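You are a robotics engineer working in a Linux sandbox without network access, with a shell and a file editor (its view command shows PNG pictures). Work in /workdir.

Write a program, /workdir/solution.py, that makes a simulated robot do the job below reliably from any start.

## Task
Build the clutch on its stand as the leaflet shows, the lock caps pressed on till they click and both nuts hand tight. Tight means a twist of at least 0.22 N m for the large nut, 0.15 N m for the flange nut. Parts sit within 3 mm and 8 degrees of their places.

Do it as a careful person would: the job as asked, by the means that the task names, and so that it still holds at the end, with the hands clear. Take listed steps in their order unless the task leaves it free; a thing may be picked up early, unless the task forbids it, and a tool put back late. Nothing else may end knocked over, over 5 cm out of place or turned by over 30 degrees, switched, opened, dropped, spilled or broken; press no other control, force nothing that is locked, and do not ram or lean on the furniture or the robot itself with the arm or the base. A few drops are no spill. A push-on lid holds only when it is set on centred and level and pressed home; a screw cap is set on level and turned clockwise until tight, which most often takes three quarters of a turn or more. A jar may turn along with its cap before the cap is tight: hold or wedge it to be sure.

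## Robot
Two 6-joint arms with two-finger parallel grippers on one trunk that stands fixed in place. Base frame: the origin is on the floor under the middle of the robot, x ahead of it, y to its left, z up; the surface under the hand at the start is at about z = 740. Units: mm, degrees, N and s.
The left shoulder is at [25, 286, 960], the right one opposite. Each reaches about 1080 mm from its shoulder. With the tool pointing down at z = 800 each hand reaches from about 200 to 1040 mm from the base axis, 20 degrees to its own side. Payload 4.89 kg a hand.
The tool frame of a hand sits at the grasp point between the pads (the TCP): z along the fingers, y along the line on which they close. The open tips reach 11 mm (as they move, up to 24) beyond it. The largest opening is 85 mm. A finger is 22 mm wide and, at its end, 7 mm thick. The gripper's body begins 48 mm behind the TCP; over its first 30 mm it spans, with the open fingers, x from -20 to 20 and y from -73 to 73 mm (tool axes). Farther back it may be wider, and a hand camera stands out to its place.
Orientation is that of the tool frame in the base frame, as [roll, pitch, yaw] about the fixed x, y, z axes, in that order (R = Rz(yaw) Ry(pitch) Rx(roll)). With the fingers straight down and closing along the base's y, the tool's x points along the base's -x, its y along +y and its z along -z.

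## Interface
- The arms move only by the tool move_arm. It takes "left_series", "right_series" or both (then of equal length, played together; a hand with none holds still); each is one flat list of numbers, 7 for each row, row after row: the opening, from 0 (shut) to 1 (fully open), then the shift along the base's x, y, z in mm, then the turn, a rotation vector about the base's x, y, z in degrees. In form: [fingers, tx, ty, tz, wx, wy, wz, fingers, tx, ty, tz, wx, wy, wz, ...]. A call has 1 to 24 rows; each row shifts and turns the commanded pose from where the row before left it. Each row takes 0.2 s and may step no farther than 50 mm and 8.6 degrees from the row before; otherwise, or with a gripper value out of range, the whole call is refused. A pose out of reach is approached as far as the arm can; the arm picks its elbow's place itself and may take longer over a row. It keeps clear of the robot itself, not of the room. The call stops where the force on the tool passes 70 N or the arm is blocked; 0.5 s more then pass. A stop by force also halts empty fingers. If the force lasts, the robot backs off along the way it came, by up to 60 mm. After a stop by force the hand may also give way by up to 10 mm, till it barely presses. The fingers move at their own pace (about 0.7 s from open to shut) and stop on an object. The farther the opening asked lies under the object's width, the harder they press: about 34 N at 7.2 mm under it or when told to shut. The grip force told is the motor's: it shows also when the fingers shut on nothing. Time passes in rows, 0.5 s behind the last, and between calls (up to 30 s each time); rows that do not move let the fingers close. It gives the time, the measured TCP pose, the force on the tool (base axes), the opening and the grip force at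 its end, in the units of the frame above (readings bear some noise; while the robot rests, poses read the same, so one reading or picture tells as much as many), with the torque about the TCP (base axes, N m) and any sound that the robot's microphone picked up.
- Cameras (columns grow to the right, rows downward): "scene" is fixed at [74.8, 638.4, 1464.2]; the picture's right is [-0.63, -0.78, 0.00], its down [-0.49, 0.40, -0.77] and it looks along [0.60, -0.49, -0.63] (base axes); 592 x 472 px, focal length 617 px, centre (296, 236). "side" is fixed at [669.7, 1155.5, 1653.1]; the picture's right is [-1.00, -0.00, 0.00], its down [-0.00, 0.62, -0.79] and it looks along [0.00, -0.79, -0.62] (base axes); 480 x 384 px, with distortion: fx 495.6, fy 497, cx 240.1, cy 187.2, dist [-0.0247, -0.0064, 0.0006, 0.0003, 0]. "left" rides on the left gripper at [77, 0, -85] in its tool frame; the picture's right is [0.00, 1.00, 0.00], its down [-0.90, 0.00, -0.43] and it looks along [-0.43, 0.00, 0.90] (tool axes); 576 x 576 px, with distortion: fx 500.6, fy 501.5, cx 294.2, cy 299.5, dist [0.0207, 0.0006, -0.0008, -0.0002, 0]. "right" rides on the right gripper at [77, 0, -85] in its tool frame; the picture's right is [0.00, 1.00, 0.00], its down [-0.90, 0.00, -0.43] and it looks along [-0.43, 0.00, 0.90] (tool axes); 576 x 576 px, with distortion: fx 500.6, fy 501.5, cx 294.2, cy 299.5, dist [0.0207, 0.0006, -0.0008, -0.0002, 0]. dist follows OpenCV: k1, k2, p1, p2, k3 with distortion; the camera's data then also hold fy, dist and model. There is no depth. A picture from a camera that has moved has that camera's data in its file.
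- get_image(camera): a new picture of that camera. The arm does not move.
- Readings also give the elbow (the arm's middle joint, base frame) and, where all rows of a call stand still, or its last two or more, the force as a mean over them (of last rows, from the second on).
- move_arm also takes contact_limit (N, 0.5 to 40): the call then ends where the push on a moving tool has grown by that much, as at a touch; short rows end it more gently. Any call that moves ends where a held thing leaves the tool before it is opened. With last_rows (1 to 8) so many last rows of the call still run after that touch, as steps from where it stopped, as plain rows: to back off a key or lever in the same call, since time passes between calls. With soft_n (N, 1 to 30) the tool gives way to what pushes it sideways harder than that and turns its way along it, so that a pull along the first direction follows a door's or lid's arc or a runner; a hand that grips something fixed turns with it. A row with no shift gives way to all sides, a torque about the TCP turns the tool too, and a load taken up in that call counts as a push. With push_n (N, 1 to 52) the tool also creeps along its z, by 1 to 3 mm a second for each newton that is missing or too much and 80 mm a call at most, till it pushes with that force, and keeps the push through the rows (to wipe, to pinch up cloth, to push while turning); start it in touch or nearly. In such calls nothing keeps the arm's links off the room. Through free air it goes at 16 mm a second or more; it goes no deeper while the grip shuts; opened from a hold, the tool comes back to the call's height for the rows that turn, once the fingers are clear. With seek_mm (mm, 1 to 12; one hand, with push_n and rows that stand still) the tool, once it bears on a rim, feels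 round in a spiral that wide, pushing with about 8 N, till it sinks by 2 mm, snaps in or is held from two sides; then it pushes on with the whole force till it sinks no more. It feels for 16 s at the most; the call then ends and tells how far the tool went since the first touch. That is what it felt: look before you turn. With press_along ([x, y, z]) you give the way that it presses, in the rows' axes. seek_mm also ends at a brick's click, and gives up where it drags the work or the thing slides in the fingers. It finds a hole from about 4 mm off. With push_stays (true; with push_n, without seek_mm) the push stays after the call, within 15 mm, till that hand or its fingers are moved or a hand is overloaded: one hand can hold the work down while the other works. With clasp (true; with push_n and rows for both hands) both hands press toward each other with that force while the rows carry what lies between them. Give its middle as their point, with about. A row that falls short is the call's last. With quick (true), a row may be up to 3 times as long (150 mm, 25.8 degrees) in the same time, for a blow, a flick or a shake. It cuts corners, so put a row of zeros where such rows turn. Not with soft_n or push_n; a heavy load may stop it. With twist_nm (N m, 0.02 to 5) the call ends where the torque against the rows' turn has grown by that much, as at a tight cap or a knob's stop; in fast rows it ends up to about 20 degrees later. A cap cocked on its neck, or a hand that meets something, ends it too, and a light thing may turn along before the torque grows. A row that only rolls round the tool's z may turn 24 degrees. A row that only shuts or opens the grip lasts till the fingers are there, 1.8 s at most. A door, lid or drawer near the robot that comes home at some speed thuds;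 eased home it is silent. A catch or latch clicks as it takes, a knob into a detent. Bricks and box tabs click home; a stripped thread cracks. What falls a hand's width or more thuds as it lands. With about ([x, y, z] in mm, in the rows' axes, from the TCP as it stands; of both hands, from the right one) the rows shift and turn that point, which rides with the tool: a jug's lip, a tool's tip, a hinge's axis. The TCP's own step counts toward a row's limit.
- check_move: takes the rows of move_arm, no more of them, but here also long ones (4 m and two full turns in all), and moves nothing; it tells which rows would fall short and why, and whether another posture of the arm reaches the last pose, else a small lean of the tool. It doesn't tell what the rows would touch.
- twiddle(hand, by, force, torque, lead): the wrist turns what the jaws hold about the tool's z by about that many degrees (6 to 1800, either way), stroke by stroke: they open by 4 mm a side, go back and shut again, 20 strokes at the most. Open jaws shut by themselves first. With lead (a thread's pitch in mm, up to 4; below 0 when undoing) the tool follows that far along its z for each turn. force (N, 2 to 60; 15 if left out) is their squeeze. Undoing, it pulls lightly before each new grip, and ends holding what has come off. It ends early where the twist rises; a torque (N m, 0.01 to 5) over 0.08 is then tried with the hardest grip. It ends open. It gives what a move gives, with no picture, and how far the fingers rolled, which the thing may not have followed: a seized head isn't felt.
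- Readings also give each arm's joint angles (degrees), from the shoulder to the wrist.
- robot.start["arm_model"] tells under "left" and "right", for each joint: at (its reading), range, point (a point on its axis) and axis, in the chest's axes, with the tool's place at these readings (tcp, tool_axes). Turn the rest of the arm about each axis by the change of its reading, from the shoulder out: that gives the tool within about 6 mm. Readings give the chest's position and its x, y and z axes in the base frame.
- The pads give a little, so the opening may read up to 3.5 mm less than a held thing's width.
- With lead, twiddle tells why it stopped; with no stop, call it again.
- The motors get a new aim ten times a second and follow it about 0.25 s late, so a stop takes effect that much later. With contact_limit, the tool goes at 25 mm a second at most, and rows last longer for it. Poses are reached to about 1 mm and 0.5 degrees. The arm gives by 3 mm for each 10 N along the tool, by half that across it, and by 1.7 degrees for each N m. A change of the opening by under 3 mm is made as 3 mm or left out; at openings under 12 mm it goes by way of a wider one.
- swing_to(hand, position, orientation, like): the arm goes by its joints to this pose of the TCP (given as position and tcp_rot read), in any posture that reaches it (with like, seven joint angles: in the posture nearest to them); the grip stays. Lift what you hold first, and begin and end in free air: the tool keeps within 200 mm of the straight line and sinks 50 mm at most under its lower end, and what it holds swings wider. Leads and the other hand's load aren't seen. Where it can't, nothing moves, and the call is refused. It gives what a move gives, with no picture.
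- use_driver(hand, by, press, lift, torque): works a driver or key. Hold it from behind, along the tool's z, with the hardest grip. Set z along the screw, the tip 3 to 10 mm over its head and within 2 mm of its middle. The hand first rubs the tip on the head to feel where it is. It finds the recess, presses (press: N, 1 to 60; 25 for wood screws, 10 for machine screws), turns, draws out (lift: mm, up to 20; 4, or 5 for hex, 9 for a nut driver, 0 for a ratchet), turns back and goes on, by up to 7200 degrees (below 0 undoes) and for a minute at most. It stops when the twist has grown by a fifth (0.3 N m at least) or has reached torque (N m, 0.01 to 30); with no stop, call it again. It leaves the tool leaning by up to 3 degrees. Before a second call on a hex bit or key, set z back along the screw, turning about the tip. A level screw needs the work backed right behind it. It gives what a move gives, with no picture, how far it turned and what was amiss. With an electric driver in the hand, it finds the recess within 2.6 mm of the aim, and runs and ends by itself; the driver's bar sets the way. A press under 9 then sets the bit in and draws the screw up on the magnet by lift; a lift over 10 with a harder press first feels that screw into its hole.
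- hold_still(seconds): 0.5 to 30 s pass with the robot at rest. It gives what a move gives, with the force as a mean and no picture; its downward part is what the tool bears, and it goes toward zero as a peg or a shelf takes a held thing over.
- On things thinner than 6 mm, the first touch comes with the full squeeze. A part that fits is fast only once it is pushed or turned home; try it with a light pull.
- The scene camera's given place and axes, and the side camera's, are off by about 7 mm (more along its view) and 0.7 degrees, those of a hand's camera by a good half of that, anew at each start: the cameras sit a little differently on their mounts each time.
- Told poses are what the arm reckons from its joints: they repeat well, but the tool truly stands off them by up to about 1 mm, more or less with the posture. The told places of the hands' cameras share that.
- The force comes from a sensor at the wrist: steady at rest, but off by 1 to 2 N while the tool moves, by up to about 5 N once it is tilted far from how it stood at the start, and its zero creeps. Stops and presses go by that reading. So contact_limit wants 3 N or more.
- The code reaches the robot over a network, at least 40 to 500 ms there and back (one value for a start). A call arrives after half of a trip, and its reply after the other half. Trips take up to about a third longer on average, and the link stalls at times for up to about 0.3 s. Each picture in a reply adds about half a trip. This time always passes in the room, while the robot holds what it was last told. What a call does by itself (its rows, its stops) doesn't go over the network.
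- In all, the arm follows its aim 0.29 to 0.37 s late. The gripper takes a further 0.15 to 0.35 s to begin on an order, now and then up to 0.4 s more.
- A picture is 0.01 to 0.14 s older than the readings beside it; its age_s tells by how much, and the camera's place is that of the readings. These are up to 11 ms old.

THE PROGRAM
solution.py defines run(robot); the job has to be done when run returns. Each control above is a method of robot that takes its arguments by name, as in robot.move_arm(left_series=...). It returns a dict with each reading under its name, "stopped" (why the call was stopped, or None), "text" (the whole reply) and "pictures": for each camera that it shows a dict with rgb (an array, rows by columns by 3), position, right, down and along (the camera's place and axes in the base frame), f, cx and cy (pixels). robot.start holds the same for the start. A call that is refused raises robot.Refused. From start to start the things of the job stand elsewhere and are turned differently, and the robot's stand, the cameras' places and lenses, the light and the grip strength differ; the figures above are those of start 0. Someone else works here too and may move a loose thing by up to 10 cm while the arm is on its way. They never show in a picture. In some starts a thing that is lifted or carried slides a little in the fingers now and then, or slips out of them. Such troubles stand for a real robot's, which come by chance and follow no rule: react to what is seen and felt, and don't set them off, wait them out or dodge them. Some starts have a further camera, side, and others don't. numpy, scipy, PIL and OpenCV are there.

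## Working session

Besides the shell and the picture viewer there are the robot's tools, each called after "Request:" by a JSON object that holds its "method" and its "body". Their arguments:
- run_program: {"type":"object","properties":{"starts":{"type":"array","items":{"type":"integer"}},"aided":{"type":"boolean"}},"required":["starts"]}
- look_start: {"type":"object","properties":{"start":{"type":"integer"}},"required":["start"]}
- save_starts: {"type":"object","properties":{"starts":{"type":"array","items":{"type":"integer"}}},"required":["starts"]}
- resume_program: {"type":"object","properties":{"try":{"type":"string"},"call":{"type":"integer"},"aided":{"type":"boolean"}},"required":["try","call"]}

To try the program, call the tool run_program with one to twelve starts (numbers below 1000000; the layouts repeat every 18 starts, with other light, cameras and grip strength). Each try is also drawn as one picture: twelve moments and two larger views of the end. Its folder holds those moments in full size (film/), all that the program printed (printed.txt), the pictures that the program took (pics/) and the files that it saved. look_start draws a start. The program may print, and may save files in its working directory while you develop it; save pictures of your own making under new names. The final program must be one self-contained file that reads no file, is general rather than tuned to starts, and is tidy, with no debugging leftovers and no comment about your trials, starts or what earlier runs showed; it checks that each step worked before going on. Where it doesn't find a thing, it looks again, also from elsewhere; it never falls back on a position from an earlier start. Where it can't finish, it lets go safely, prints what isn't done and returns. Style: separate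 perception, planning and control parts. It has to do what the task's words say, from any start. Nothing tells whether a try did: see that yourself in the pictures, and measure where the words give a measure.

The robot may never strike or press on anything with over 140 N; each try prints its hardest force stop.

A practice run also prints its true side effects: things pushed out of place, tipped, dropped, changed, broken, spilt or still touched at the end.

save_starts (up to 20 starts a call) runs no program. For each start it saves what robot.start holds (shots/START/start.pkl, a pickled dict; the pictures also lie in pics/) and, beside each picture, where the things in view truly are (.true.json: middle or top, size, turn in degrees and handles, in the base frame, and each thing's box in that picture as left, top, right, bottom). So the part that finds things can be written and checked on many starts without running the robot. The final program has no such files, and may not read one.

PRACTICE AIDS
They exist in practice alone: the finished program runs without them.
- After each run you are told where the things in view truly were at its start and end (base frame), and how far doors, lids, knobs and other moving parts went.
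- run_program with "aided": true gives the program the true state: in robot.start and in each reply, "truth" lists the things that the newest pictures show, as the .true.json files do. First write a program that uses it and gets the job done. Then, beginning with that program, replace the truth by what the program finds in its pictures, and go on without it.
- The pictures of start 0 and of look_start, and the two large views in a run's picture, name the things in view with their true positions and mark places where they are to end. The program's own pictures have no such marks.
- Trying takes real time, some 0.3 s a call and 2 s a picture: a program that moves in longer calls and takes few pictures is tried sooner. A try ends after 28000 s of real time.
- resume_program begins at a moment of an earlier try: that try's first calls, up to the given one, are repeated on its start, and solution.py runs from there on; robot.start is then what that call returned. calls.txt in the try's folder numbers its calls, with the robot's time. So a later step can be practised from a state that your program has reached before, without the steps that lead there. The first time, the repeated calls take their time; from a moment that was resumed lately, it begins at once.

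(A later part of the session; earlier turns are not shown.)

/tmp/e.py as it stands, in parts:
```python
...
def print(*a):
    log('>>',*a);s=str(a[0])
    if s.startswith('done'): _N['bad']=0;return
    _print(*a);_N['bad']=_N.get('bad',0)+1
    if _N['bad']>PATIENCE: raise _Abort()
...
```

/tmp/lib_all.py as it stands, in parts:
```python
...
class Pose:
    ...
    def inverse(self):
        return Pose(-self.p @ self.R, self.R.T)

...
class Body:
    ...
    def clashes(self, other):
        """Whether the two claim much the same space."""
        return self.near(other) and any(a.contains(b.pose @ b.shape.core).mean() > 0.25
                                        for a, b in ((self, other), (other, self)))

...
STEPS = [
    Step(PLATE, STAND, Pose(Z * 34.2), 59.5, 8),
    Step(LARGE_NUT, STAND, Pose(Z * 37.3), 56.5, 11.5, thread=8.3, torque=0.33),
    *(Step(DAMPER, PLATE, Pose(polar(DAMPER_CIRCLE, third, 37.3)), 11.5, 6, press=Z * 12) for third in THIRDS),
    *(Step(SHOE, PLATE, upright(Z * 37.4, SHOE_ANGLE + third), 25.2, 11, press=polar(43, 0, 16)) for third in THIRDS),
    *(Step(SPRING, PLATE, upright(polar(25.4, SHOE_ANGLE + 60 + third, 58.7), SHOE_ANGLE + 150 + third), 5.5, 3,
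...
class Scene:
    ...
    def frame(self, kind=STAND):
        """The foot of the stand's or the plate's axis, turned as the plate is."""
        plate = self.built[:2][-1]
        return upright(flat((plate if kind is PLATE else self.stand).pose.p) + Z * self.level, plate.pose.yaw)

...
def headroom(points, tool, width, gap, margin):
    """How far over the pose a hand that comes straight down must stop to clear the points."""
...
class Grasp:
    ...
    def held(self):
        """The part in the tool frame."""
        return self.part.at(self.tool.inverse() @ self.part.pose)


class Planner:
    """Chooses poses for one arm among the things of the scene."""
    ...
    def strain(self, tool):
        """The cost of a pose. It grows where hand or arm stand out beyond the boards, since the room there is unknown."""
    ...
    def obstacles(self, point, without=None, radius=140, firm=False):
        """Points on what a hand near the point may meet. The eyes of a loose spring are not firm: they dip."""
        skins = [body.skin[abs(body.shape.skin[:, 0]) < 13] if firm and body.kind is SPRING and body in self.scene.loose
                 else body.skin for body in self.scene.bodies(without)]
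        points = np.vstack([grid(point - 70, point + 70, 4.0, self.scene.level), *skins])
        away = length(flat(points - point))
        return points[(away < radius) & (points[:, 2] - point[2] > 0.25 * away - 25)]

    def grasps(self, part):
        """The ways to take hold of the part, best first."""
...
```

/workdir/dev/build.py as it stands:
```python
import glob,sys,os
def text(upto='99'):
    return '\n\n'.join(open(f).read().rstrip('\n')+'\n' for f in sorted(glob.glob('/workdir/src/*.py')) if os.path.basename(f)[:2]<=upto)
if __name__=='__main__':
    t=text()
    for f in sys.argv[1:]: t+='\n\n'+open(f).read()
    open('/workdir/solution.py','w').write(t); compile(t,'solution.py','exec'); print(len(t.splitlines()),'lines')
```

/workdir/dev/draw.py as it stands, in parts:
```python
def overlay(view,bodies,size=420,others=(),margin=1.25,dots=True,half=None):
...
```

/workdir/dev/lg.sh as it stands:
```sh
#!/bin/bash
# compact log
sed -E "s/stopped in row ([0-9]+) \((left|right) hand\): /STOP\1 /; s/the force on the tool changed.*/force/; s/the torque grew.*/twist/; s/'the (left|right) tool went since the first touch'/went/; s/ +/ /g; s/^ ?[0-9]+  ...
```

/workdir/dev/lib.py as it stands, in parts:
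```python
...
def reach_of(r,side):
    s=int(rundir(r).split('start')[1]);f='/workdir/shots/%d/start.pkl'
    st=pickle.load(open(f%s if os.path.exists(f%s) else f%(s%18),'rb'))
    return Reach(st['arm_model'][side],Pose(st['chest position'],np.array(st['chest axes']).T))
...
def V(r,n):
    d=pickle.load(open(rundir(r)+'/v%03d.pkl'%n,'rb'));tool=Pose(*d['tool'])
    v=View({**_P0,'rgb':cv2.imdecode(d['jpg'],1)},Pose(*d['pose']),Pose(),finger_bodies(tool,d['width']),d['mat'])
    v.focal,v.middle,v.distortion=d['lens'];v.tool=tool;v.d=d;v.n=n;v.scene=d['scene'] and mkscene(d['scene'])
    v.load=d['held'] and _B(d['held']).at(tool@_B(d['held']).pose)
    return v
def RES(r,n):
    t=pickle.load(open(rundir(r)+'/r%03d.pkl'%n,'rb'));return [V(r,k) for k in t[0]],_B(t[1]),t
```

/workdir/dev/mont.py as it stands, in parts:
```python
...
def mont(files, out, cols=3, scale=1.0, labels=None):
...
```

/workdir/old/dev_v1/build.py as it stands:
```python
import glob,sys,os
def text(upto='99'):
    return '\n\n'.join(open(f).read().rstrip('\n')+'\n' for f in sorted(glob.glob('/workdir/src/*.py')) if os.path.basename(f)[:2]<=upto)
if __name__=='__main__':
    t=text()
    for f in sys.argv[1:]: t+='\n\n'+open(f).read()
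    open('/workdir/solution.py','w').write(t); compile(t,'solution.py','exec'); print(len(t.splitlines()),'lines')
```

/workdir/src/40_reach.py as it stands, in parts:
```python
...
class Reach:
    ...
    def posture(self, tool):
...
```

```bash
cd /workdir; dev/lg.sh 024_start14 | grep -v -E "twist_nm.*w [0-9.]+ $|send \{\}" | awk '/STEP 11/{p=1} /STEP 15/{exit} p{print}' | cut -c1-125; grep -h "send {}" runs/024_start14/log.txt runs/024_start7/log.txt | sed -E 's/.*roll ([-0-9.]+).* ([-0-9.]+) *\] w ([0-9]+).*/\1:\2/' | tr '\n' ' '
```

```text
836 c374 STEP 11 retaining ring
852 c379 rec [377, 379] retaining ring c(636.0 430.0 753.41) yaw 63.5 tilt 0.0 s 0.77 d [-0.2 0. 0.64] gap 0.0
852 c379 take retaining ring w 2 gap 10 cost 0.2 spare 2.5 lean 0 yaw -26 held [0. 51. 22.83]
866 c386 hold 386 s 0.78 moved [-1.6 0.23 0.01] [0.01 -0.12 1.52] w 2.5
868 c387 send {cl: 16} p [613.2 383.09 798.87] roll -36.4 F [0. 0.7 -0.4] T [-0.07 -0.01 -0.03] w 0.0 STOP5 the held thing le
868 c387 >> the retaining ring has slipped from the fingers
882 c393 track [-0.17 -0.15] -0.11
882 c393 rec [391, 393] retaining ring c(808.4 -5.5 797.35) yaw 137.0 tilt 0.0 s 0.27 d [0.3 -0.18 -1.65] gap -41.0
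902 c401 rec [399, 401] retaining ring c(636.3 427.1 753.45) yaw 62.1 tilt 0.0 s 0.78 d [-0.1 0.01 0.46] gap 0.1
902 c401 take retaining ring w 2 gap 10 cost 0.7 spare 2.2 lean 5 yaw -28 held [0. 51. 23.07]
913 c407 hold 407 s 0.77 moved [-1.16 0.23 -0.01] [-0.11 0.04 1.5 ] w 2.5
922 c411 hold 411 s 0.75 moved [-0.15 0.03 1.08] [0.87 -0.01 0.2 ] w 2.9
922 c411 track [0.01 -0.17] 0.14
926 c413 inserted [0.03 0.55 -0.58] F [0.3 0. 0.1]
938 c419 track [0.13 0.18] -0.01
938 c419 rec [417, 419] retaining ring c(807.9 -4.9 798.95) yaw 137.1 tilt 0.0 s 0.79 d [-0.35 0.43 -0.05] gap -39.4
938 c419 STEP 12 lock cap
954 c424 rec [422, 424] lock cap c(843.6 -408.9 753.21) yaw 148.6 tilt 0.0 s 0.72 d [0.27 -0.25 -0.08] gap 0.8
954 c424 take lock cap w 12 gap 10 cost 0.0 spare 0.8 lean 0 yaw -16 held [0.01 0. 24.2 ]
967 c430 hold 430 s 0.62 moved [-0.39 0.03 0. ] [0. -0. -0.] w 11.5
973 c432 >> the lock cap has slipped from the fingers
986 c438 track [0.04 -0.07] 0.04
986 c438 rec [436, 438] lock cap c(772.3 23.2 799.57) yaw -35.8 tilt 72.9 s 0.31 d [-4. -0.95 -0.73] gap -3.3
996 c442 rec [440, 442] lock cap c(553.7 -176.7 752.41) yaw 14.4 tilt 0.0 s 0.69 d [-0.11 0.13 -0.93] gap 0.0
996 c442 take lock cap w 12 gap 10 cost 0.0 spare 0.8 lean 0 yaw 14 held [-0.01 0. 24.2 ]
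1014 c448 hold 448 s 0.66 moved [-0.37 0.02 0. ] [0. 0. 0.] w 11.5
1022 c452 hold 452 s 0.63 moved [-0.04 0.05 0. ] [-0. -0. 0.] w 11.5
1022 c452 track [0.04 0.01] 0.14
1027 c455 inserted [0.34 -0.02 3.78] F [0.8 1.3 0.9]
1038 c461 track [0.06 0.13] -0.12
1038 c461 rec [459, 461] lock cap c(776.6 24.6 801.69) yaw -120.6 tilt 0.0 s 0.81 d [0.22 0.34 1.39] gap -4.2
1048 c464 send {'push_n': 16} p [778.37 23.68 828.8 ] roll 24.1 F [-3. -1. 14.7] T [-0.18 0.16 0.03] w 0.0 {'heard': 'snap'}
1058 c469 track [0.04 -0.28] -0.08
1058 c469 rec [467, 469] lock cap c(776.6 24.3 800.08) yaw -173.4 tilt 0.0 s 0.78 d [0.12 0.22 -0.22] gap -5.8
1058 c469 STEP 13 lock cap
1068 c473 rec [471, 473] lock cap c(631.2 -251.3 752.24) yaw -139.5 tilt 0.0 s 0.77 d [-0.08 0.27 -0.63] gap -0.2
1068 c473 take lock cap w 12 gap 10 cost 0.2 spare 0.8 lean 0 yaw -20 held [0. -0.01 24.2 ]
1084 c479 hold 479 s 0.68 moved [-0.7 -0. -0. ] [0. -0. 0.] w 11.9
1092 c483 hold 483 s 0.67 moved [0. -0.02 -0. ] [0. -0. 0.] w 11.9
1092 c483 track [-0.23 -0.01] -0.10
1096 c486 inserted [0.52 0.16 3.66] F [0.8 1.2 0.3]
1107 c492 track [0.06 0.34] 0.15
1107 c492 rec [490, 492] lock cap c(798.8 -47.4 801.00) yaw -158.6 tilt 0.0 s 0.80 d [0.12 0.14 0.7 ] gap -4.9
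1118 c495 send {'push_n': 16} p [798.77 -45.82 828.9 ] roll -30.1 F [-3.6 -0.8 16.2] T [-0.18 0.08 0.03] w 0.0 {'heard': 'sna
1127 c500 track [0.11 -0.19] -0.02
1127 c500 rec [498, 500] lock cap c(798.6 -47.7 800.21) yaw -145.6 tilt 0.0 s 0.80 d [-0.16 0.08 -0.09] gap -5.7
1127 c500 STEP 14 lock cap
1137 c504 rec [502, 504] lock cap c(495.8 -304.2 744.36) yaw -178.9 tilt 90.0 s 0.42 d [-1.11 2.17 0.62] gap -1.4
1151 c508 rec [506, 508] lock cap c(496.8 -124.3 746.38) yaw -179.5 tilt 79.8 s 0.45 d [0.87 0.29 2.61] gap -0.0
1168 c513 rec [511, 513] lock cap c(496.4 83.7 746.25) yaw -179.6 tilt 78.4 s 0.36 d [0.16 1.31 2.8 ] gap -0.2
1179 c517 rec [515, 517] lock cap c(492.9 212.1 743.95) yaw 175.8 tilt 90.0 s 0.22 d [0.43 -11.05 -0. ] gap -1.8
1193 c521 rec [519, 521] lock cap c(549.8 326.2 752.36) yaw -2.2 tilt 93.6 s 0.41 d [-2.95 3.3 -0.78] gap -2.2
1207 c525 rec [523, 525] lock cap c(555.5 310.5 753.12) yaw 176.6 tilt 90.0 s 0.43 d [0.05 -0.21 0.92] gap -1.3
1221 c529 rec [527, 529] lock cap c(495.6 434.4 743.93) yaw -179.5 tilt 74.5 s 0.36 d [-0.97 0.05 0.2 ] gap -2.7
1246 c537 rec [535, 537] lock cap c(492.1 240.7 742.78) yaw 179.1 tilt 83.5 s 0.29 d [-4.04 -2. -1.16] gap -3.4
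1261 c541 rec [539, 541] lock cap c(494.0 42.8 741.63) yaw -92.2 tilt 79.1 s 0.31 d [-1.37 2.38 -2.24] gap -4.8
1273 c545 rec [543, 545] lock cap c(488.7 188.4 745.89) yaw 0.1 tilt 68.6 s 0.29 d [-6.05 0.98 1.98] gap -0.9
1286 c549 rec [547, 549] lock cap c(495.4 -11.5 743.55) yaw 24.8 tilt 17.5 s 0.27 d [-0.13 10.78 -0.33] gap -1.9
1298 c553 rec [551, 553] lock cap c(459.2 122.1 741.82) yaw 178.7 tilt 80.9 s 0.30 d [2.56 -1.4 -2.04] gap -4.5
1309 c557 rec [555, 557] lock cap c(496.1 239.5 745.25) yaw 179.1 tilt 83.2 s 0.26 d [0.33 3.15 0.96] gap -1.0
1323 c561 rec [559, 561] lock cap c(552.4 331.9 749.31) yaw -25.5 tilt 13.2 s 0.31 d [-0.99 -6.47 -3.49] gap -4.3
1340 c565 rec [563, 565] lock cap c(551.3 315.7 751.52) yaw 19.8 tilt 0.0 s 0.38 d [-4.36 -6.81 -6.65] gap -0.9
1353 c569 rec [567, 569] lock cap c(553.2 283.7 758.75) yaw -179.0 tilt 90.0 s 0.43 d [3.11 4.86 6.12] gap 4.4
1366 c573 rec [571, 573] lock cap c(492.8 87.3 742.95) yaw -179.5 tilt 85.2 s 0.31 d [-3.53 -0.54 -0.95] gap -3.2
1376 c577 rec [575, 577] lock cap c(491.4 234.4 742.16) yaw 177.8 tilt 90.0 s 0.28 d [0.81 6.01 -1.8 ] gap -3.6
1389 c581 rec [579, 581] lock cap c(551.8 328.6 752.81) yaw 89.6 tilt 90.0 s 0.45 d [-0.71 -2.2 -0.01] gap -1.6
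1404 c585 rec [583, 585] lock cap c(489.5 452.9 745.60) yaw 177.8 tilt 83.2 s 0.36 d [-7.18 3.41 1.87] gap -0.6
1415 c589 rec [587, 589] lock cap c(496.0 397.5 744.32) yaw -179.4 tilt 81.9 s 0.33 d [6.58 -1.32 -1.16] gap -2.0
1428 c593 rec [591, 593] lock cap c(551.0 305.2 751.35) yaw 88.8 tilt 90.0 s 0.40 d [0.49 3.24 -1.22] gap -3.0
1442 c597 rec [595, 597] lock cap c(491.4 112.1 744.96) yaw 179.9 tilt 85.3 s 0.39 d [-4.51 3.22 1.18] gap -1.1
1452 c601 rec [599, 601] lock cap c(489.0 243.7 747.15) yaw 178.1 tilt 90.0 s 0.33 d [-2.37 -4.68 3.14] gap 1.4
1467 c605 rec [603, 605] lock cap c(552.9 351.4 749.55) yaw 23.7 tilt 0.0 s 0.24 d [3.25 -0.3 -3.43] gap -2.8
1483 c609 rec [607, 609] lock cap c(548.4 291.2 753.82) yaw 177.8 tilt 80.6 s 0.43 d [-0.6 0.84 1.03] gap -1.1
1499 c613 rec [611, 613] lock cap c(496.7 408.7 745.58) yaw -176.8 tilt 90.0 s 0.26 d [0.17 -3.35 1.82] gap -0.2
1514 c617 rec [615, 617] lock cap c(550.7 295.5 750.50) yaw 124.2 tilt 0.0 s 0.39 d [3.29 9.97 -2.27] gap -1.9
1528 c621 rec [619, 621] lock cap c(550.8 295.8 750.63) yaw 124.7 tilt 0.0 s 0.38 d [0.17 0.21 0.15] gap -1.7
1542 c625 rec [623, 625] lock cap c(496.2 421.7 747.33) yaw -179.8 tilt 90.0 s 0.27 d [-0.54 1.17 3.58] gap 1.5
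1568 c633 rec [631, 633] lock cap c(488.8 128.8 748.31) yaw 179.8 tilt 85.8 s 0.34 d [-5.61 1.06 4.53] gap 2.3
1579 c637 rec [635, 637] lock cap c(491.1 256.3 743.94) yaw 178.3 tilt 90.0 s 0.33 d [-5.58 -6.31 -0.96] gap -1.9
1593 c641 rec [639, 641] lock cap c(494.1 59.2 741.16) yaw 178.8 tilt 84.2 s 0.30 d [-0.84 -2.65 -2.65] gap -5.0
1606 c645 rec [643, 645] lock cap c(496.2 200.7 745.40) yaw -180.0 tilt 82.8 s 0.28 d [3.89 -5.14 1.48] gap -0.8
1618 c649 rec [647, 649] lock cap c(551.4 305.3 751.15) yaw 88.2 tilt 90.0 s 0.42 d [-0.85 -2.24 -5.93] gap -3.2
1633 c653 rec [651, 653] lock cap c(496.2 427.3 747.05) yaw -179.3 tilt 90.0 s 0.28 d [-0.71 1.37 3.33] gap 1.3
1657 c661 rec [659, 661] lock cap c(551.7 312.9 756.43) yaw 88.0 tilt 90.0 s 0.42 d [-4.71 -3.63 2.18] gap 2.1
1670 c665 rec [663, 665] lock cap c(496.2 189.9 744.86) yaw 179.5 tilt 82.4 s 0.32 d [3.35 -8.15 1.57] gap -1.4
1684 c669 rec [667, 669] lock cap c(497.1 -10.8 744.88) yaw -179.9 tilt 73.5 s 0.30 d [1.32 2.98 1.09] gap -1.8
1695 c673 rec [671, 673] lock cap c(459.1 131.5 743.59) yaw -180.0 tilt 90.0 s 0.32 d [3.16 -0.84 -0. ] gap -2.2
1706 c677 rec [675, 677] lock cap c(471.0 254.6 751.21) yaw 88.8 tilt 90.0 s 0.18 d [0.02 -0.12 3.04] gap 5.4
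1719 c681 rec [679, 681] lock cap c(556.0 321.3 755.92) yaw 178.3 tilt 90.0 s 0.45 d [5.19 -6.28 -2.99] gap 1.6
1731 c685 rec [683, 685] lock cap c(550.0 271.2 750.49) yaw -9.9 tilt 0.0 s 0.37 d [0.06 -1.16 -0.01] gap -1.9
1746 c689 rec [687, 689] lock cap c(490.1 397.3 744.38) yaw -0.1 tilt 90.0 s 0.31 d [-6.53 -1.87 0.67] gap -1.4
1761 c693 rec [691, 693] lock cap c(449.7 258.5 742.17) yaw 136.1 tilt 0.0 s 0.18 d [-9.1 6.18 -1.41] gap -1.6
1776 c697 rec [695, 697] lock cap c(470.5 360.1 753.97) yaw 91.6 tilt 90.0 s 0.44 d [-2.44 -4.82 10.1 ] gap 8.2
1791 c701 rec [699, 701] lock cap c(549.9 267.3 752.92) yaw 1.1 tilt 78.7 s 0.42 d [-0.15 0.05 0.23] gap -2.1
1805 c705 rec [703, 705] lock cap c(554.1 249.0 758.42) yaw 176.1 tilt 90.0 s 0.38 d [0.29 -0.27 1.73] gap 4.1
1819 c709 rec [707, 709] lock cap c(496.5 68.0 747.14) yaw 177.8 tilt 90.0 s 0.28 d [0.4 -0.05 3.63] gap 1.4
1831 c713 rec [711, 713] lock cap c(496.2 218.2 746.00) yaw -179.4 tilt 82.4 s 0.28 d [1.16 5.24 2.13] gap -0.3
1846 c717 rec [715, 717] lock cap c(492.8 10.7 739.36) yaw 0.9 tilt 71.2 s 0.21 d [-2.36 3.11 -4.5 ] gap -7.4
1864 c722 rec [720, 722] lock cap c(491.0 -109.6 749.07) yaw -178.9 tilt 83.1 s 0.38 d [-5.52 -3.03 5.28] gap 2.8
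1881 c727 rec [725, 727] lock cap c(495.6 95.3 750.87) yaw 180.0 tilt 90.0 s 0.30 d [-1.17 -4.73 7.27] gap 5.1
1891 c731 rec [729, 731] lock cap c(490.4 242.7 744.00) yaw 177.7 tilt 90.0 s 0.32 d [0.08 4.86 0.03] gap -1.8
1905 c735 rec [733, 735] lock cap c(495.2 34.2 739.85) yaw 177.2 tilt 78.4 s 0.24 d [-0.1 -0.96 -3.95] gap -6.6
1922 c740 rec [738, 740] lock cap c(475.7 -183.6 743.64) yaw -2.2 tilt 67.2 s 0.32 d [8.04 -4.5 0.02] gap -3.2
1932 c744 rec [742, 744] lock cap c(555.7 -262.0 754.67) yaw -178.1 tilt 90.0 s 0.46 d [4.19 3.15 1.99] gap 0.3
1947 c748 rec [746, 748] lock cap c(552.1 -299.2 752.20) yaw -178.4 tilt 128.9 s 0.46 d [-0.44 -0.34 0.26] gap -3.1
1963 c752 rec [750, 752] lock cap c(467.9 -421.9 745.28) yaw 90.3 tilt 95.3 s 0.32 d [-4.01 2.21 1.37] gap -0.8
1975 c756 rec [754, 756] lock cap c(489.5 -302.3 745.61) yaw -2.1 tilt 77.9 s 0.29 d [1.42 3.97 -2.01] gap -0.9
1989 c760 rec [758, 760] lock cap c(550.8 -309.3 754.67) yaw -0.5 tilt 76.1 s 0.42 d [0.3 -0.38 -1.42] gap -0.5
2002 c764 rec [762, 764] lock cap c(550.0 -253.0 752.33) yaw 176.7 tilt 90.0 s 0.38 d [0.94 -0.91 -0.32] gap -2.1
2016 c768 rec [766, 768] lock cap c(549.4 -274.9 751.83) yaw 179.5 tilt 85.5 s 0.42 d [-0.03 -0.15 -0.28] gap -2.9
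2030 c772 rec [770, 772] lock cap c(497.1 -97.4 745.76) yaw -179.8 tilt 77.7 s 0.34 d [0.06 0.46 1.92] gap -0.7
2047 c777 rec [775, 777] lock cap c(489.7 110.7 743.21) yaw 0.2 tilt 68.3 s 0.28 d [-0.99 -6.45 -0.82] gap -3.6
2058 c781 rec [779, 781] lock cap c(492.2 254.1 742.76) yaw -179.1 tilt 82.9 s 0.29 d [-4.19 2.26 -1.21] gap -3.5
2070 c785 rec [783, 785] lock cap c(473.9 360.0 750.48) yaw 91.3 tilt 90.0 s 0.39 d [-5.39 -5.18 7.42] gap 4.7
2085 c789 rec [787, 789] lock cap c(550.9 316.6 754.97) yaw -1.9 tilt 77.8 s 0.41 d [-0.52 0.29 -1.29] gap -0.1
2100 c793 rec [791, 793] lock cap c(549.2 311.9 752.75) yaw -2.3 tilt 93.2 s 0.40 d [-0.07 -0.2 0.12] gap -1.8
2113 c797 rec [795, 797] lock cap c(487.3 197.9 747.03) yaw -0.8 tilt 69.2 s 0.33 d [0.37 0.36 0.56] gap 0.2
2125 c801 rec [799, 801] lock cap c(553.3 282.9 761.98) yaw 178.8 tilt 90.0 s 0.49 d [2.27 -6.56 2.48] gap 7.6
2137 c805 rec [803, 805] lock cap c(488.8 165.3 747.80) yaw 1.1 tilt 90.0 s 0.31 d [-1.41 -3.13 4.32] gap 2.0
2150 c809 rec [807, 809] lock cap c(495.8 -52.5 740.46) yaw 178.9 tilt 74.6 s 0.21 d [0.04 -7.94 -3.43] gap -6.2
2165 c814 rec [812, 814] lock cap c(443.6 -261.7 746.29) yaw -90.2 tilt 90.0 s 0.21 d [-2.95 1.64 2.43] gap 0.5
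2179 c818 rec [816, 818] lock cap c(490.4 -66.2 744.50) yaw 178.3 tilt 82.9 s 0.37 d [-1.68 -1.24 -0.45] gap -1.7
2191 c822 rec [820, 822] lock cap c(491.3 -201.1 743.44) yaw -0.4 tilt 90.0 s 0.24 d [1.35 -2.68 -0.5 ] gap -2.3
2204 c826 rec [824, 826] lock cap c(556.0 -249.7 757.56) yaw -178.4 tilt 90.0 s 0.45 d [4.5 -1.75 0.21] gap 3.2
2218 c830 rec [828, 830] lock cap c(491.5 -369.0 743.58) yaw -0.1 tilt 90.0 s 0.22 d [-5.49 0.66 -0.14] gap -2.2
2231 c834 rec [832, 834] lock cap c(475.1 -243.2 747.23) yaw 91.3 tilt 90.0 s 0.46 d [-2.88 4.45 -0.03] gap 1.4
2244 c838 rec [836, 838] lock cap c(549.9 -287.4 750.97) yaw 0.3 tilt 81.7 s 0.30 d [1.88 -0.68 -1.36] gap -3.9
2257 c842 rec [840, 842] lock cap c(491.7 -408.4 743.82) yaw -0.5 tilt 90.0 s 0.23 d [-2.64 4.64 0.02] gap -2.0
2286 c851 rec [849, 851] lock cap c(496.6 482.3 744.93) yaw -179.9 tilt 77.9 s 0.44 d [1.03 -0.34 1.04] gap -1.6
2296 c855 rec [853, 855] lock cap c(476.3 355.1 746.23) yaw 91.1 tilt 90.0 s 0.44 d [-10.98 0.69 2.14] gap 0.4
2311 c859 rec [857, 859] lock cap c(548.5 262.1 752.67) yaw -178.5 tilt 90.0 s 0.29 d [2.2 5.5 -0.16] gap -1.7
2325 c863 rec [861, 863] lock cap c(496.5 74.1 744.41) yaw 179.6 tilt 75.2 s 0.30 d [0.37 0.44 0.77] gap -2.2
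2341 c868 rec [866, 868] lock cap c(496.9 -147.1 745.69) yaw 179.5 tilt 78.4 s 0.29 d [0.81 -0.31 2.04] gap -0.8
2353 c872 rec [870, 872] lock cap c(496.0 41.9 740.25) yaw -179.9 tilt 73.8 s 0.23 d [-0.61 -5.13 -2.31] gap -6.4
2369 c877 rec [875, 877] lock cap c(491.6 165.3 743.14) yaw 1.1 tilt 90.0 s 0.28 d [-5.59 -5.54 -0.75] gap -2.6
2382 c881 rec [879, 881] lock cap c(471.6 294.8 752.70) yaw 177.4 tilt 90.0 s 0.35 d [-8.46 -3.17 8.91] gap 6.9
2396 c885 rec [883, 885] lock cap c(549.9 269.3 753.55) yaw 0.2 tilt 77.4 s 0.41 d [0.77 -2.29 -3.22] gap -1.5
2410 c889 rec [887, 889] lock cap c(555.1 292.5 754.08) yaw 176.4 tilt 90.0 s 0.44 d [-0.27 0.76 -0.39] gap -0.3
2435 c897 rec [895, 897] lock cap c(496.3 279.1 748.20) yaw 178.5 tilt 90.0 s 0.40 d [1.39 0.18 4.35] gap 2.4
2447 c901 rec [899, 901] lock cap c(474.0 380.1 746.34) yaw -90.1 tilt 93.5 s 0.40 d [-1.76 0.45 2.54] gap 0.4
2460 c905 rec [903, 905] lock cap c(471.9 429.4 751.13) yaw 177.8 tilt 83.8 s 0.46 d [-2.16 -2.97 4.66] gap 4.9
2486 c914 rec [912, 914] lock cap c(555.7 -330.5 753.63) yaw 178.0 tilt 90.0 s 0.36 d [4.68 -4.81 0.59] gap -0.8
2500 c918 rec [916, 918] lock cap c(497.0 -202.1 746.98) yaw -177.1 tilt 90.0 s 0.29 d [0.03 -2.88 3.43] gap 1.2
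2514 c922 rec [920, 922] lock cap c(495.6 6.4 740.25) yaw -179.7 tilt 75.0 s 0.22 d [-0.61 4.4 -3.43] gap -6.4
2524 c926 rec [924, 926] lock cap c(454.9 -142.0 745.28) yaw 179.9 tilt 90.0 s 0.32 d [-1.35 4.83 1.31] gap -0.5
2535 c930 rec [928, 930] lock cap c(555.6 -228.4 753.47) yaw -177.5 tilt 90.0 s 0.32 d [4.92 -2.67 0.73] gap -0.9
2548 c934 rec [932, 934] lock cap c(489.8 -369.5 742.47) yaw 0.5 tilt 66.9 s 0.25 d [0.24 -6.14 -1.25] gap -4.4
2562 c938 rec [936, 938] lock cap c(550.9 -263.4 754.43) yaw 1.6 tilt 80.0 s 0.44 d [-0.42 0.21 -3.22] gap -0.6
2577 c942 rec [940, 942] lock cap c(496.8 -76.9 744.11) yaw -179.5 tilt 76.0 s 0.32 d [0.1 0.51 0.3 ] gap -2.5
2592 c947 rec [945, 947] lock cap c(491.8 148.7 743.96) yaw -1.2 tilt 90.0 s 0.27 d [-1.52 4.37 -0.01] gap -1.8
2602 c951 rec [949, 951] lock cap c(551.3 241.7 751.92) yaw 87.3 tilt 92.6 s 0.39 d [0.2 0.13 -0.88] gap -2.6
2614 c955 rec [953, 955] lock cap c(496.4 370.9 746.19) yaw -177.2 tilt 90.0 s 0.30 d [-0.31 -0.21 2.51] gap 0.4
2629 c959 rec [957, 959] lock cap c(552.9 241.6 743.60) yaw 90.5 tilt 90.0 s 0.12 d [7.55 -5.16 -9.49] gap -10.8
2656 c968 rec [966, 968] lock cap c(549.6 -333.4 749.10) yaw -177.9 tilt 90.0 s 0.22 d [1.52 -0.38 -4.49] gap -5.3
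2671 c972 rec [970, 972] lock cap c(497.0 -206.9 747.51) yaw -176.3 tilt 90.0 s 0.32 d [-0.01 -1.1 3.38] gap 1.7
2699 c980 rec [978, 980] lock cap c(797.7 -85.7 743.49) yaw -124.8 tilt 0.0 s 0.59 d [0.24 0.01 -0.08] gap -0.3
2699 c980 take lock cap w 12 gap 6 cost 4.0 spare 0.8 lean 0 yaw 85 held [-7.49 0.01 24.2 ]
2712 c986 hold 986 s 0.70 moved [-0.12 0.01 0. ] [-0. 0. -0.] w 11.9
2720 c990 hold 990 s 0.65 moved [-0.03 0.02 0. ] [0. 0. -0.] w 11.9
2720 c990 track [-0.06 0.08] 0.00
2725 c993 inserted [-0.16 -0.38 4.3 ] F [0.2 1.6 0.5]
2736 c999 track [-0.16 0.03] -0.01
2736 c999 rec [997, 999] lock cap c(849.5 7.8 801.40) yaw -153.7 tilt 0.0 s 0.77 d [-0.14 0.08 1.1 ] gap -4.5
2748 c1003 send {'push_n': 16} p [847.67 7.48 828.7 ] roll -92.6 F [-1.4 -0.1 17.2] T [-0.39 0.02 0.02] w 0.0 {'heard': 'snap
2758 c1008 track [0.11 -0.06] 0.03
2758 c1008 rec [1006, 1008] lock cap c(849.9 7.6 800.16) yaw -162.0 tilt 0.0 s 0.79 d [0.07 -0.08 -0.14] gap -5.8
124.4:-0.06 124.2:0.24 124.0:0.23 123.8:0.53 -1.0:0. -4.7:0.02 150.9:0.05 150.5:0.06 150.2:0.06 149.6:0.11 149.2:0.06 148.7:0.1 148.2:0.12 147.6:0.11 147.2:0.08 146.7:0.11 146.2:0.12 145.7:0.12 145.3:0.16 144.8:0.05 144.0:0.12 143.6:0.11 143.3:0.08 142.5:0.18 142.2:0.12 141.8:0.13 141.3:0.17 140.6:0.16 140.2:0.14 139.6:0.19 139.2:0.14 138.9:0.17 138.1:0.18 137.8:0.13 137.2:0.21 136.9:0.14 136.1:0.17 135.9:0.13 135.2:0.24 139.6:0.09 139.4:0.17 139.1:0.17 138.8:0.46 100.6:0.07 100.2:0.09 99.7:0.09 99.1:0.11 98.7:0.06 98.2:0.1 97.7:0.12 97.3:0.09 96.8:0.1 96.2:0.07 95.7:0.11 95.2:0.08 94.7:0.12 94.2:0.13 93.8:0.14 93.0:0.13 92.6:0.08 92.3:0.1 91.5:0.18 91.2:0.14 90.8:0.2 90.0:0.16 89.7:0.11 89.4:0.23 88.6:0.21 88.3:0.14 87.6:0.23 87.3:0.15 86.6:0.2 86.3:0.15 85.7:0.22 85.5:0.2 84.8:0.24 
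```

```bash
cd /workdir; sed -n '5,215p' src/30_vision.py; sed -n '/^class Grip/,$p' src/20_shapes.py
```

```text
# Logarithms of red and blue over green: of the bench's mat, roughly, and of other things against the mat.
MAT_TINT = np.array([-0.27, -0.16])
TINTS = {"mat": (0, 0), "wood": (0.43, -0.16), "grey": (0.28, 0.12), "yellow": (0.39, -0.39), "red": (1.05, 0.05),
         "blue": (-0.02, 0.43)}


class View:
    """A picture with its camera's lens and pose; `mount` corrects the pose that was told."""

    def __init__(self, picture, told, mount, fingers=(), mat=MAT_TINT):
        self.rgb = np.asarray(picture["rgb"], np.uint8)
        self.focal = np.array([picture["f"], picture.get("fy", picture["f"])], float)
        self.middle = np.array([picture["cx"], picture["cy"]], float)
        self.distortion = np.array(picture.get("dist", np.zeros(5)), float)
        self.told, self.pose, self.fingers, self.mat = told, told @ mount, list(fingers), mat

    def project(self, points):
        local = self.pose.local(points)
        x, y = (np.clip(local[..., k] / np.maximum(local[..., 2], 1.0), -2, 2) for k in (0, 1))
        k1, k2, p1, p2, _ = self.distortion
        r2 = x * x + y * y
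        gain = 1 + k1 * r2 + k2 * r2 * r2 + 2 * p1 * y + 2 * p2 * x
        return np.stack([x * gain + p2 * r2, y * gain + p1 * r2], -1) * self.focal + self.middle

    def rays(self, pixels):
        ideal = (np.asarray(pixels, float) - self.middle) / self.focal
        xy = cv2.undistortPoints(ideal.reshape(-1, 1, 2), np.eye(3), self.distortion).reshape(ideal.shape)
        return unit(np.concatenate([xy, np.ones_like(xy[..., :1])], -1) @ self.pose.R.T)

    def on_level(self, pixels, z):
        rays = self.rays(pixels)
        return self.pose.p + rays * (z - self.pose.p[2]) / np.minimum(rays[..., 2:], -0.05)

    def scale(self, point):
        """Pixels for each mm at a point."""
        return self.focal[0] / max(self.pose.local(point)[2], 1.0)

    def shows(self, points, others=(), border=4):
        """Which of the points lie in the picture, hidden neither by the fingers nor by the others."""
        pixels = self.project(points)
        shown = np.all((pixels > border) & (pixels < np.array(self.rgb.shape[1::-1]) - 1 - border), -1)
        for body in [*self.fingers, *others]:
            if shown.any():
                shown[shown] = ~body.hides(points[shown], self.pose.p)
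        return shown

    @cached_property
    def tints(self):
        logs = np.log(cv2.GaussianBlur(self.rgb.astype(np.float32), (0, 0), 0.8) + 2)
        return logs[..., ::2] - logs[..., 1:2]

    @cached_property
    def colours(self):
        """For each named colour the mask of the pixels that come nearest to it."""
        nearest = np.argmin([length(self.tints - np.float32(self.mat + tint)) for tint in TINTS.values()], 0)
        return {name: np.uint8(nearest == k) for k, name in enumerate(TINTS)}

    def mat_tint(self):
        """The tint that the mat has in this camera."""
        tints, mat = self.tints[::4, ::4].reshape(-1, 2), self.mat
        for spread in (0.25, 0.15, 0.1):
            mat = np.median(np.vstack([mat, tints[length(tints - mat) < spread]]), 0)
        return mat

    def coloured(self, points, colour):
        return sample(self.colours[colour], self.project(points)[None], cv2.INTER_NEAREST)[0]

    @cached_property
    def slopes(self):
        smooth = cv2.GaussianBlur(self.rgb.astype(np.float32), (0, 0), 0.7)
        return cv2.Scharr(smooth, -1, 1, 0) / 32, cv2.Scharr(smooth, -1, 0, 1) / 32

    @cached_property
    def grain(self):
        """The slope that an edge must have to stand out."""
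        gx, gy = self.slopes
        return 1.5 + 1.5 * float(np.median(np.sqrt(dot(gx, gx) + dot(gy, gy))[::4, ::4]))

    @cached_property
    def directions(self):
        """For each pixel the doubled angle of its slope, as a complex number that is 1 long on an edge."""
        gx, gy = self.slopes
        xx, yy, xy = dot(gx, gx), dot(gy, gy), dot(gx, gy)
        return ((xx - yy + 2j * xy) / (xx + yy + self.grain ** 2)).astype(np.complex64)


def sample(image, pixels, mode=cv2.INTER_LINEAR):
    pixels = pixels.astype(np.float32)
    return cv2.remap(image, pixels[..., 0], pixels[..., 1], mode, borderMode=cv2.BORDER_REPLICATE)


class Outline:
    """The edges of a body that should show in a view."""

    def __init__(self, view, body, others=()):
        points, tangents, weights = body.shape.edges(body.pose.local(view.pose.p))
        shown = view.shows(body.pose @ points, others)
        self.view, self.others, self.whole = view, others, weights.sum()
        self.points, self.tangents, self.weights = points[shown], tangents[shown], weights[shown]

    def drawn(self, pose):
        """Pixels of the edge points, and the normals of the edges there."""
        pixels = self.view.project(pose @ self.points)
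        ahead = self.view.project(pose @ (self.points + 0.1 * self.tangents)) - pixels
        return pixels, unit(ahead[:, ::-1] * (1, -1))

    def match(self, pose, reach):
        """For each edge point the offset in pixels to the likeliest edge in the picture, and its clarity."""
        pixels, normals = self.drawn(pose)
        steps = np.arange(-np.ceil(reach) - 0.5, np.ceil(reach) + 0.6, 0.5)
        line = pixels[:, None] + normals[:, None] * steps[:, None]
        gx, gy = (sample(slope, line, cv2.INTER_CUBIC) for slope in self.view.slopes)
        nx, ny = normals[:, 0, None, None], normals[:, 1, None, None]
        across, along = length(gx * nx + gy * ny), length(gx * ny - gy * nx)
        clarity = (across ** 2 / (across ** 2 + 3 * along ** 2 + self.view.grain ** 2))[:, 1:-1]
        before, here, after = across[:, :-2], across[:, 1:-1], across[:, 2:]
        clarity = clarity * ((here >= before) & (here > after))
        best = np.argmax(clarity * here ** 0.3 * np.exp(-0.7 * (steps[1:-1] / reach) ** 2), 1)
        before, here, after, clarity = (a[np.arange(len(best)), best] for a in (before, here, after, clarity))
        offsets = steps[1 + best] + np.clip(0.25 * (after - before) / np.maximum(2 * here - before - after, 1e-6),
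                                            -0.25, 0.25)
        return pixels + normals * offsets[:, None], offsets, clarity

    def planes(self, pose, reach):
        """Normals of the planes through the camera and the matched edges, in pixels for each mm, with weights."""
        found, _, clarity = self.match(pose, reach)
        normals = unit(np.cross(self.tangents @ pose.R.T, self.view.rays(found)))
        gains = self.view.focal[0] / length(pose @ self.points - self.view.pose.p)
        return normals * gains[:, None], self.weights * clarity ** 2

    def support(self, pose):
        """The weight of the edges that the picture bears out."""
        _, offsets, clarity = self.match(pose, 2.0)
        slack = 0.6 + 0.2 * self.view.scale(pose @ self.points[0])
        return self.weights @ (clarity * np.exp(-0.5 * (offsets / slack) ** 2))


def outlines_of(body, views, others=()):
    others = [other for other in others if other.near(body, 30)]
    outlines = [Outline(view, body, others) for view in views]
    return [o for o in outlines if len(o.points) >= 8 and o.weights.sum() > 0.12 * o.whole]


def judged(body, outlines):
    """The body with its score, from 0 to 1: how much of what should show of it does show, in its colour."""
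    if not outlines:
        return Body(body.kind, body.pose)
    borne, whole = sum(o.support(body.pose) for o in outlines), 3.0 + sum(o.weights.sum() for o in outlines)
    if body.kind.colour:
        core = body.pose @ body.shape.core
        shown = [(o.view, core[o.view.shows(core, o.others)]) for o in outlines]
        hits = np.concatenate([[1]] + [view.coloured(points, body.kind.colour) for view, points in shown if len(points)])
        borne *= min(1.0, 2 * hits.mean())
    return Body(body.kind, body.pose, borne / whole, whole)


@dataclass
class Belief:
    """A pose with its spread along and about three axes, from which a fit may depart at a cost."""
    pose: Pose
    shift: tuple = (30, 30, 30)
    twist: tuple = (30, 30, 30)
    axes: np.ndarray = field(default_factory=lambda: np.eye(3))

    def rows(self, pose, centre):
        gain = np.kron(np.eye(2), self.axes.T) / np.array([*self.shift, *self.twist], float)[:, None]
        return gain, gain @ np.r_[pose @ centre - self.pose @ centre, turn_vector(pose.R @ self.pose.R.T)]


def fit(body, views, others=(), belief=None, reaches=(6, 4, 2.5, 1.5)):
    """Moves the body till its edges lie on those in the views."""
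    pose, centre = body.pose, body.shape.centre
    belief = belief or Belief(pose)
    outlines, drawn = outlines_of(body, views, others), pose
    for reach in reaches:
        if not outlines:
            break
        normals, weights = (np.concatenate(a) for a in zip(*(o.planes(pose, reach) for o in outlines)))
        points = np.vstack([o.points for o in outlines])
        eyes = np.vstack([np.tile(o.view.pose.p, (len(o.points), 1)) for o in outlines])
        for softness in (0.8, 0.5, 0.35, 0.35):
            placed, pivot = pose @ points, pose @ centre
            misses = dot(normals, placed - eyes)
            slopes = np.hstack([normals, np.radians(np.cross(placed - pivot, normals))])
            weighted = slopes.T * (0.5 * weights / (1 + (misses / (softness * reach)) ** 2))
            gain, departure = belief.rows(pose, centre)
            step = -np.linalg.solve(weighted @ slopes + gain.T @ gain, weighted @ misses + gain.T @ departure)
            pose = pose.turned(step[3:], pivot).moved(step[:3])
        if length(pose @ centre - drawn @ centre) + length(turn_vector(pose.R @ drawn.R.T)) / 2 > 1:
            outlines, drawn = outlines_of(body.at(pose), views, others), pose
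    return judged(body.at(pose), outlines)


def slide(body, view, span, others=()):
    """Shifts the body on its level, by up to span, to where its edges agree best with one view."""
    outline = Outline(view, body, others)
    if len(outline.points) < 8:
        return Body(body.kind, body.pose, 0.0)
    pixels, normals = outline.drawn(body.pose)
    thin = slice(None, None, 1 + len(pixels) // 250)
    pixels, normals, weights = np.round(pixels[thin]).astype(int), normals[thin], outline.weights[thin]
    reach = int(np.ceil(span * view.scale(body.centre)))
    field_ = np.pad(view.directions, reach)
    total = np.zeros((2 * reach + 1,) * 2, np.complex64)
    for (u, v), factor in zip(pixels, (weights * (normals[:, 0] - 1j * normals[:, 1]) ** 2).astype(np.complex64)):
        total += factor * field_[v:v + 2 * reach + 1, u:u + 2 * reach + 1]
    v, u = np.unravel_index(np.argmax(total.real), total.shape)
    goal = view.on_level(view.project(body.centre) + (u - reach, v - reach), body.centre[2])
    return Body(body.kind, body.pose.moved(goal - body.centre), total.real[v, u] / (3.0 + weights.sum()))


class Grip:
    """Where a part may be held between the pads."""
    at: np.ndarray      # midway between the faces that the pads hold
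    across: np.ndarray  # the direction in which the fingers close
    width: float
    depth: float = 4.5  # how far the tips should reach beyond `at`
    least: float = 2.0  # and how far they must
    play: float = 8.0   # how far `at` may lie off the middle of the pads
    cost: float = 0.0


@dataclass(eq=False)
class Kind:
    name: str
    shape: Shape
    colour: str = ""
    count: int = 1
    period: int = 360           # of its symmetry about z; 0 if it is round
    reversible: bool = False    # the same either way up
    rests: tuple = (0,)         # turns about x in which it may lie
    grips: tuple = ()
    squeeze: float = 10.0       # how far under its width the fingers are told to close


@dataclass(eq=False)
class Body:
    """A thing of some kind at a pose. `score` tells how well pictures bore it out, `weight` on how many edges."""
    kind: Kind
    pose: Pose
    score: float = 0.0
    weight: float = np.inf

    @property
    def evidence(self):
        return (self.score - 0.4) * self.weight

    @property
    def shape(self):
        return self.kind.shape

    @property
    def centre(self):
        return self.pose @ self.shape.centre

    @cached_property
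    def skin(self):
        return self.pose @ self.shape.skin

    def at(self, pose):
        return Body(self.kind, pose, self.score, self.weight)

    def tidied(self):
        """The same body, described the right way up and, if it is round, with its y level."""
        R = self.pose.R @ turn(X * 180) if self.kind.reversible and self.pose.tilt > 90 else self.pose.R
        if self.kind.period == 0:
            R = turn(Z * bearing(R[:, 2])) @ turn(Y * Pose(R=R).tilt)
        return self.at(centred(self.kind, self.centre, R).pose)

    def contains(self, points):
        return self.shape.contains(self.pose.local(points))

    def hides(self, points, eye):
        return self.shape.hides(self.pose.local(points), self.pose.local(eye))

    def near(self, other, gap=0.0):
        return length(self.centre - other.centre) < self.shape.radius + other.shape.radius + gap

    def clashes(self, other):
        """Whether the two claim much the same space."""
        return self.near(other) and any(a.contains(b.pose @ b.shape.core).mean() > 0.25
                                        for a, b in ((self, other), (other, self)))

    def covers(self, other):
        """Whether the other would catch on this body if it were lifted."""
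        points = self.skin + polar(1.2, np.arange(0, 360, 90))[:, None]
        overlaps = [other.contains(points - Z * lift).sum() for lift in range(0, 22, 3) if self.near(other)]
        return bool(overlaps) and max(overlaps) > 2 * overlaps[0] + 5


def centred(kind, centre, R):
    return Body(kind, Pose(centre, R) @ Pose(-kind.shape.centre))
```

```bash
cd /workdir/dev; sed -i "s|^def rundir(r): .*|def rundir(r): return glob.glob('/workdir/runs/%03d_*'%r)[0] if isinstance(r,int) else '/workdir/runs/%03d_start%d'%r|" lib.py; cat > t1.py <<'E'
from lib import *
R=(24,14)
vs,b,_=RES(R,232);sc=vs[1].scene;sc.loose=[x for x in sc.loose if not x.clashes(b)]+[b];step=STEPS[6]
P=Planner(reach_of(R,'right'),sc)
seat=sc.frame(step.host)@step.seat
g=P.grasps(b)
for gr in g[:14:2]:
  tool=seat@gr.held.pose.inverse()
  print('%.1f'%gr.cost,gr.held.centre,'%.0f'%gr.held.pose.tilt,P.strain(tool),P.reach.posture(tool).roll,P.reach.posture(gr.tool).roll,headroom(P.obstacles(tool.p),tool,gr.width,4,1.2))
vs,b,_=RES(R,317);v=V(R,321);vs2,b2,_=RES(R,354);vs3,b3,_=RES(R,978)
mont([overlay(x,[b],330) for x in vs+[v]]+[overlay(vs2[0],[b2],330),overlay(vs3[0],[b3],330,half=150),overlay(V(R,436),[b3],330,half=150)],'/tmp/a.png',3)
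E
OMP_NUM_THREADS=1 python3 t1.py; cat ../src/40_reach.py | sed -n '4,$p'; sed -n '323,326p' ../runs/024_start14/calls.txt | cut -c1-300
```

```text
0.0 [ 0.58 -3.79 21.02] 180 inf -170.73315567487919 5.919556642877092 6.825494208616792
0.3 [ 0.13 -3.79 20.94] 175 inf -171.01538337506557 6.081100764323658 6.6538081394349575
0.5 [-0.32 -3.79 20.79] 170 inf -171.3464853518243 6.2039832026473185 6.374990496782683

DOWN = np.diag([-1.0, 1.0, -1.0])


def hand_turn(yaw, lean=(0, 0, 0)):
    """The orientation of a tool that points down, with its camera looking toward yaw, and then leans."""
    return turn(lean) @ turn(Z * yaw) @ DOWN


def yaw_and_lean(tool):
    lean = swing(-Z, tool.axis)
    return bearing(turn(-lean) @ -tool.R[:, 0]), lean


@dataclass
class Posture:
    heading: float      # of the plane in which the arm bends
    roll: float         # of the last joint
    bend: float         # of the joint before it
    span: float         # from the shoulder to the wrist
    joints: np.ndarray  # elbow, wrist, and the two corners from there to the hand


class Reach:
    """The kinematics of one arm in closed form."""

    def __init__(self, model, chest):
        points, tcp = chest @ model["point"], chest @ model["tcp"]
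        axes = np.array(model["axis"]) @ chest.R.T
        in_plane = points - np.outer((points - points[0]) @ axes[1], axes[1])
        self.shoulder = points[0]
        self.offset = (points[6] - points[0]) @ axes[1]
        self.upper, self.fore = length(in_plane[3] - in_plane[0]), length(in_plane[4] - in_plane[3])
        self.hand = abs((points[5] - tcp) @ axes[6])
        self.wrist = abs((points[6] - points[5]) @ axes[5])

    def posture(self, tool):
        corner = tool.p - self.hand * tool.axis
        out = flat(corner - self.shoulder)
        heading = bearing(out) - np.degrees(np.arcsin(np.clip(self.offset / length(out), -1, 1)))
        across = polar(1, heading + 90)
        link = unit(np.cross(tool.axis, across))
        wrist = corner - self.wrist * link - self.offset * across
        span = length(wrist - self.shoulder)
        rise = np.arccos(np.clip((self.upper ** 2 + span ** 2 - self.fore ** 2) / (2 * self.upper * span), -1, 1))
        elbow = self.shoulder + turn(-across * np.degrees(rise)) @ unit(wrist - self.shoulder) * self.upper
        roll = np.degrees(np.arctan2(-link @ tool.R[:, 1], -link @ tool.R[:, 0]))
        bend = np.degrees(np.arccos(np.clip(across @ tool.axis, -1, 1)))
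        return Posture(heading, roll, bend, span, np.array([elbow, wrist, corner - self.wrist * link, corner]))

    def allows(self, tool):
        posture = self.posture(tool)
        return (160 < posture.span < self.upper + self.fore - 8 and abs(posture.roll) < 168
                and 20 < posture.bend < 160)

    def unwound(self, tool):
        """Yaw and lean of the tool, with the yaw counted the way the last joint can turn to it."""
        yaw, lean = yaw_and_lean(tool)
        posture = self.posture(tool)
        near = posture.heading + posture.roll
        return near + wrap(yaw - near), lean
323 727.9 s move_arm
324 729.8 s move_arm
325 731.5 s move_arm
326 733.4 s move_arm
```

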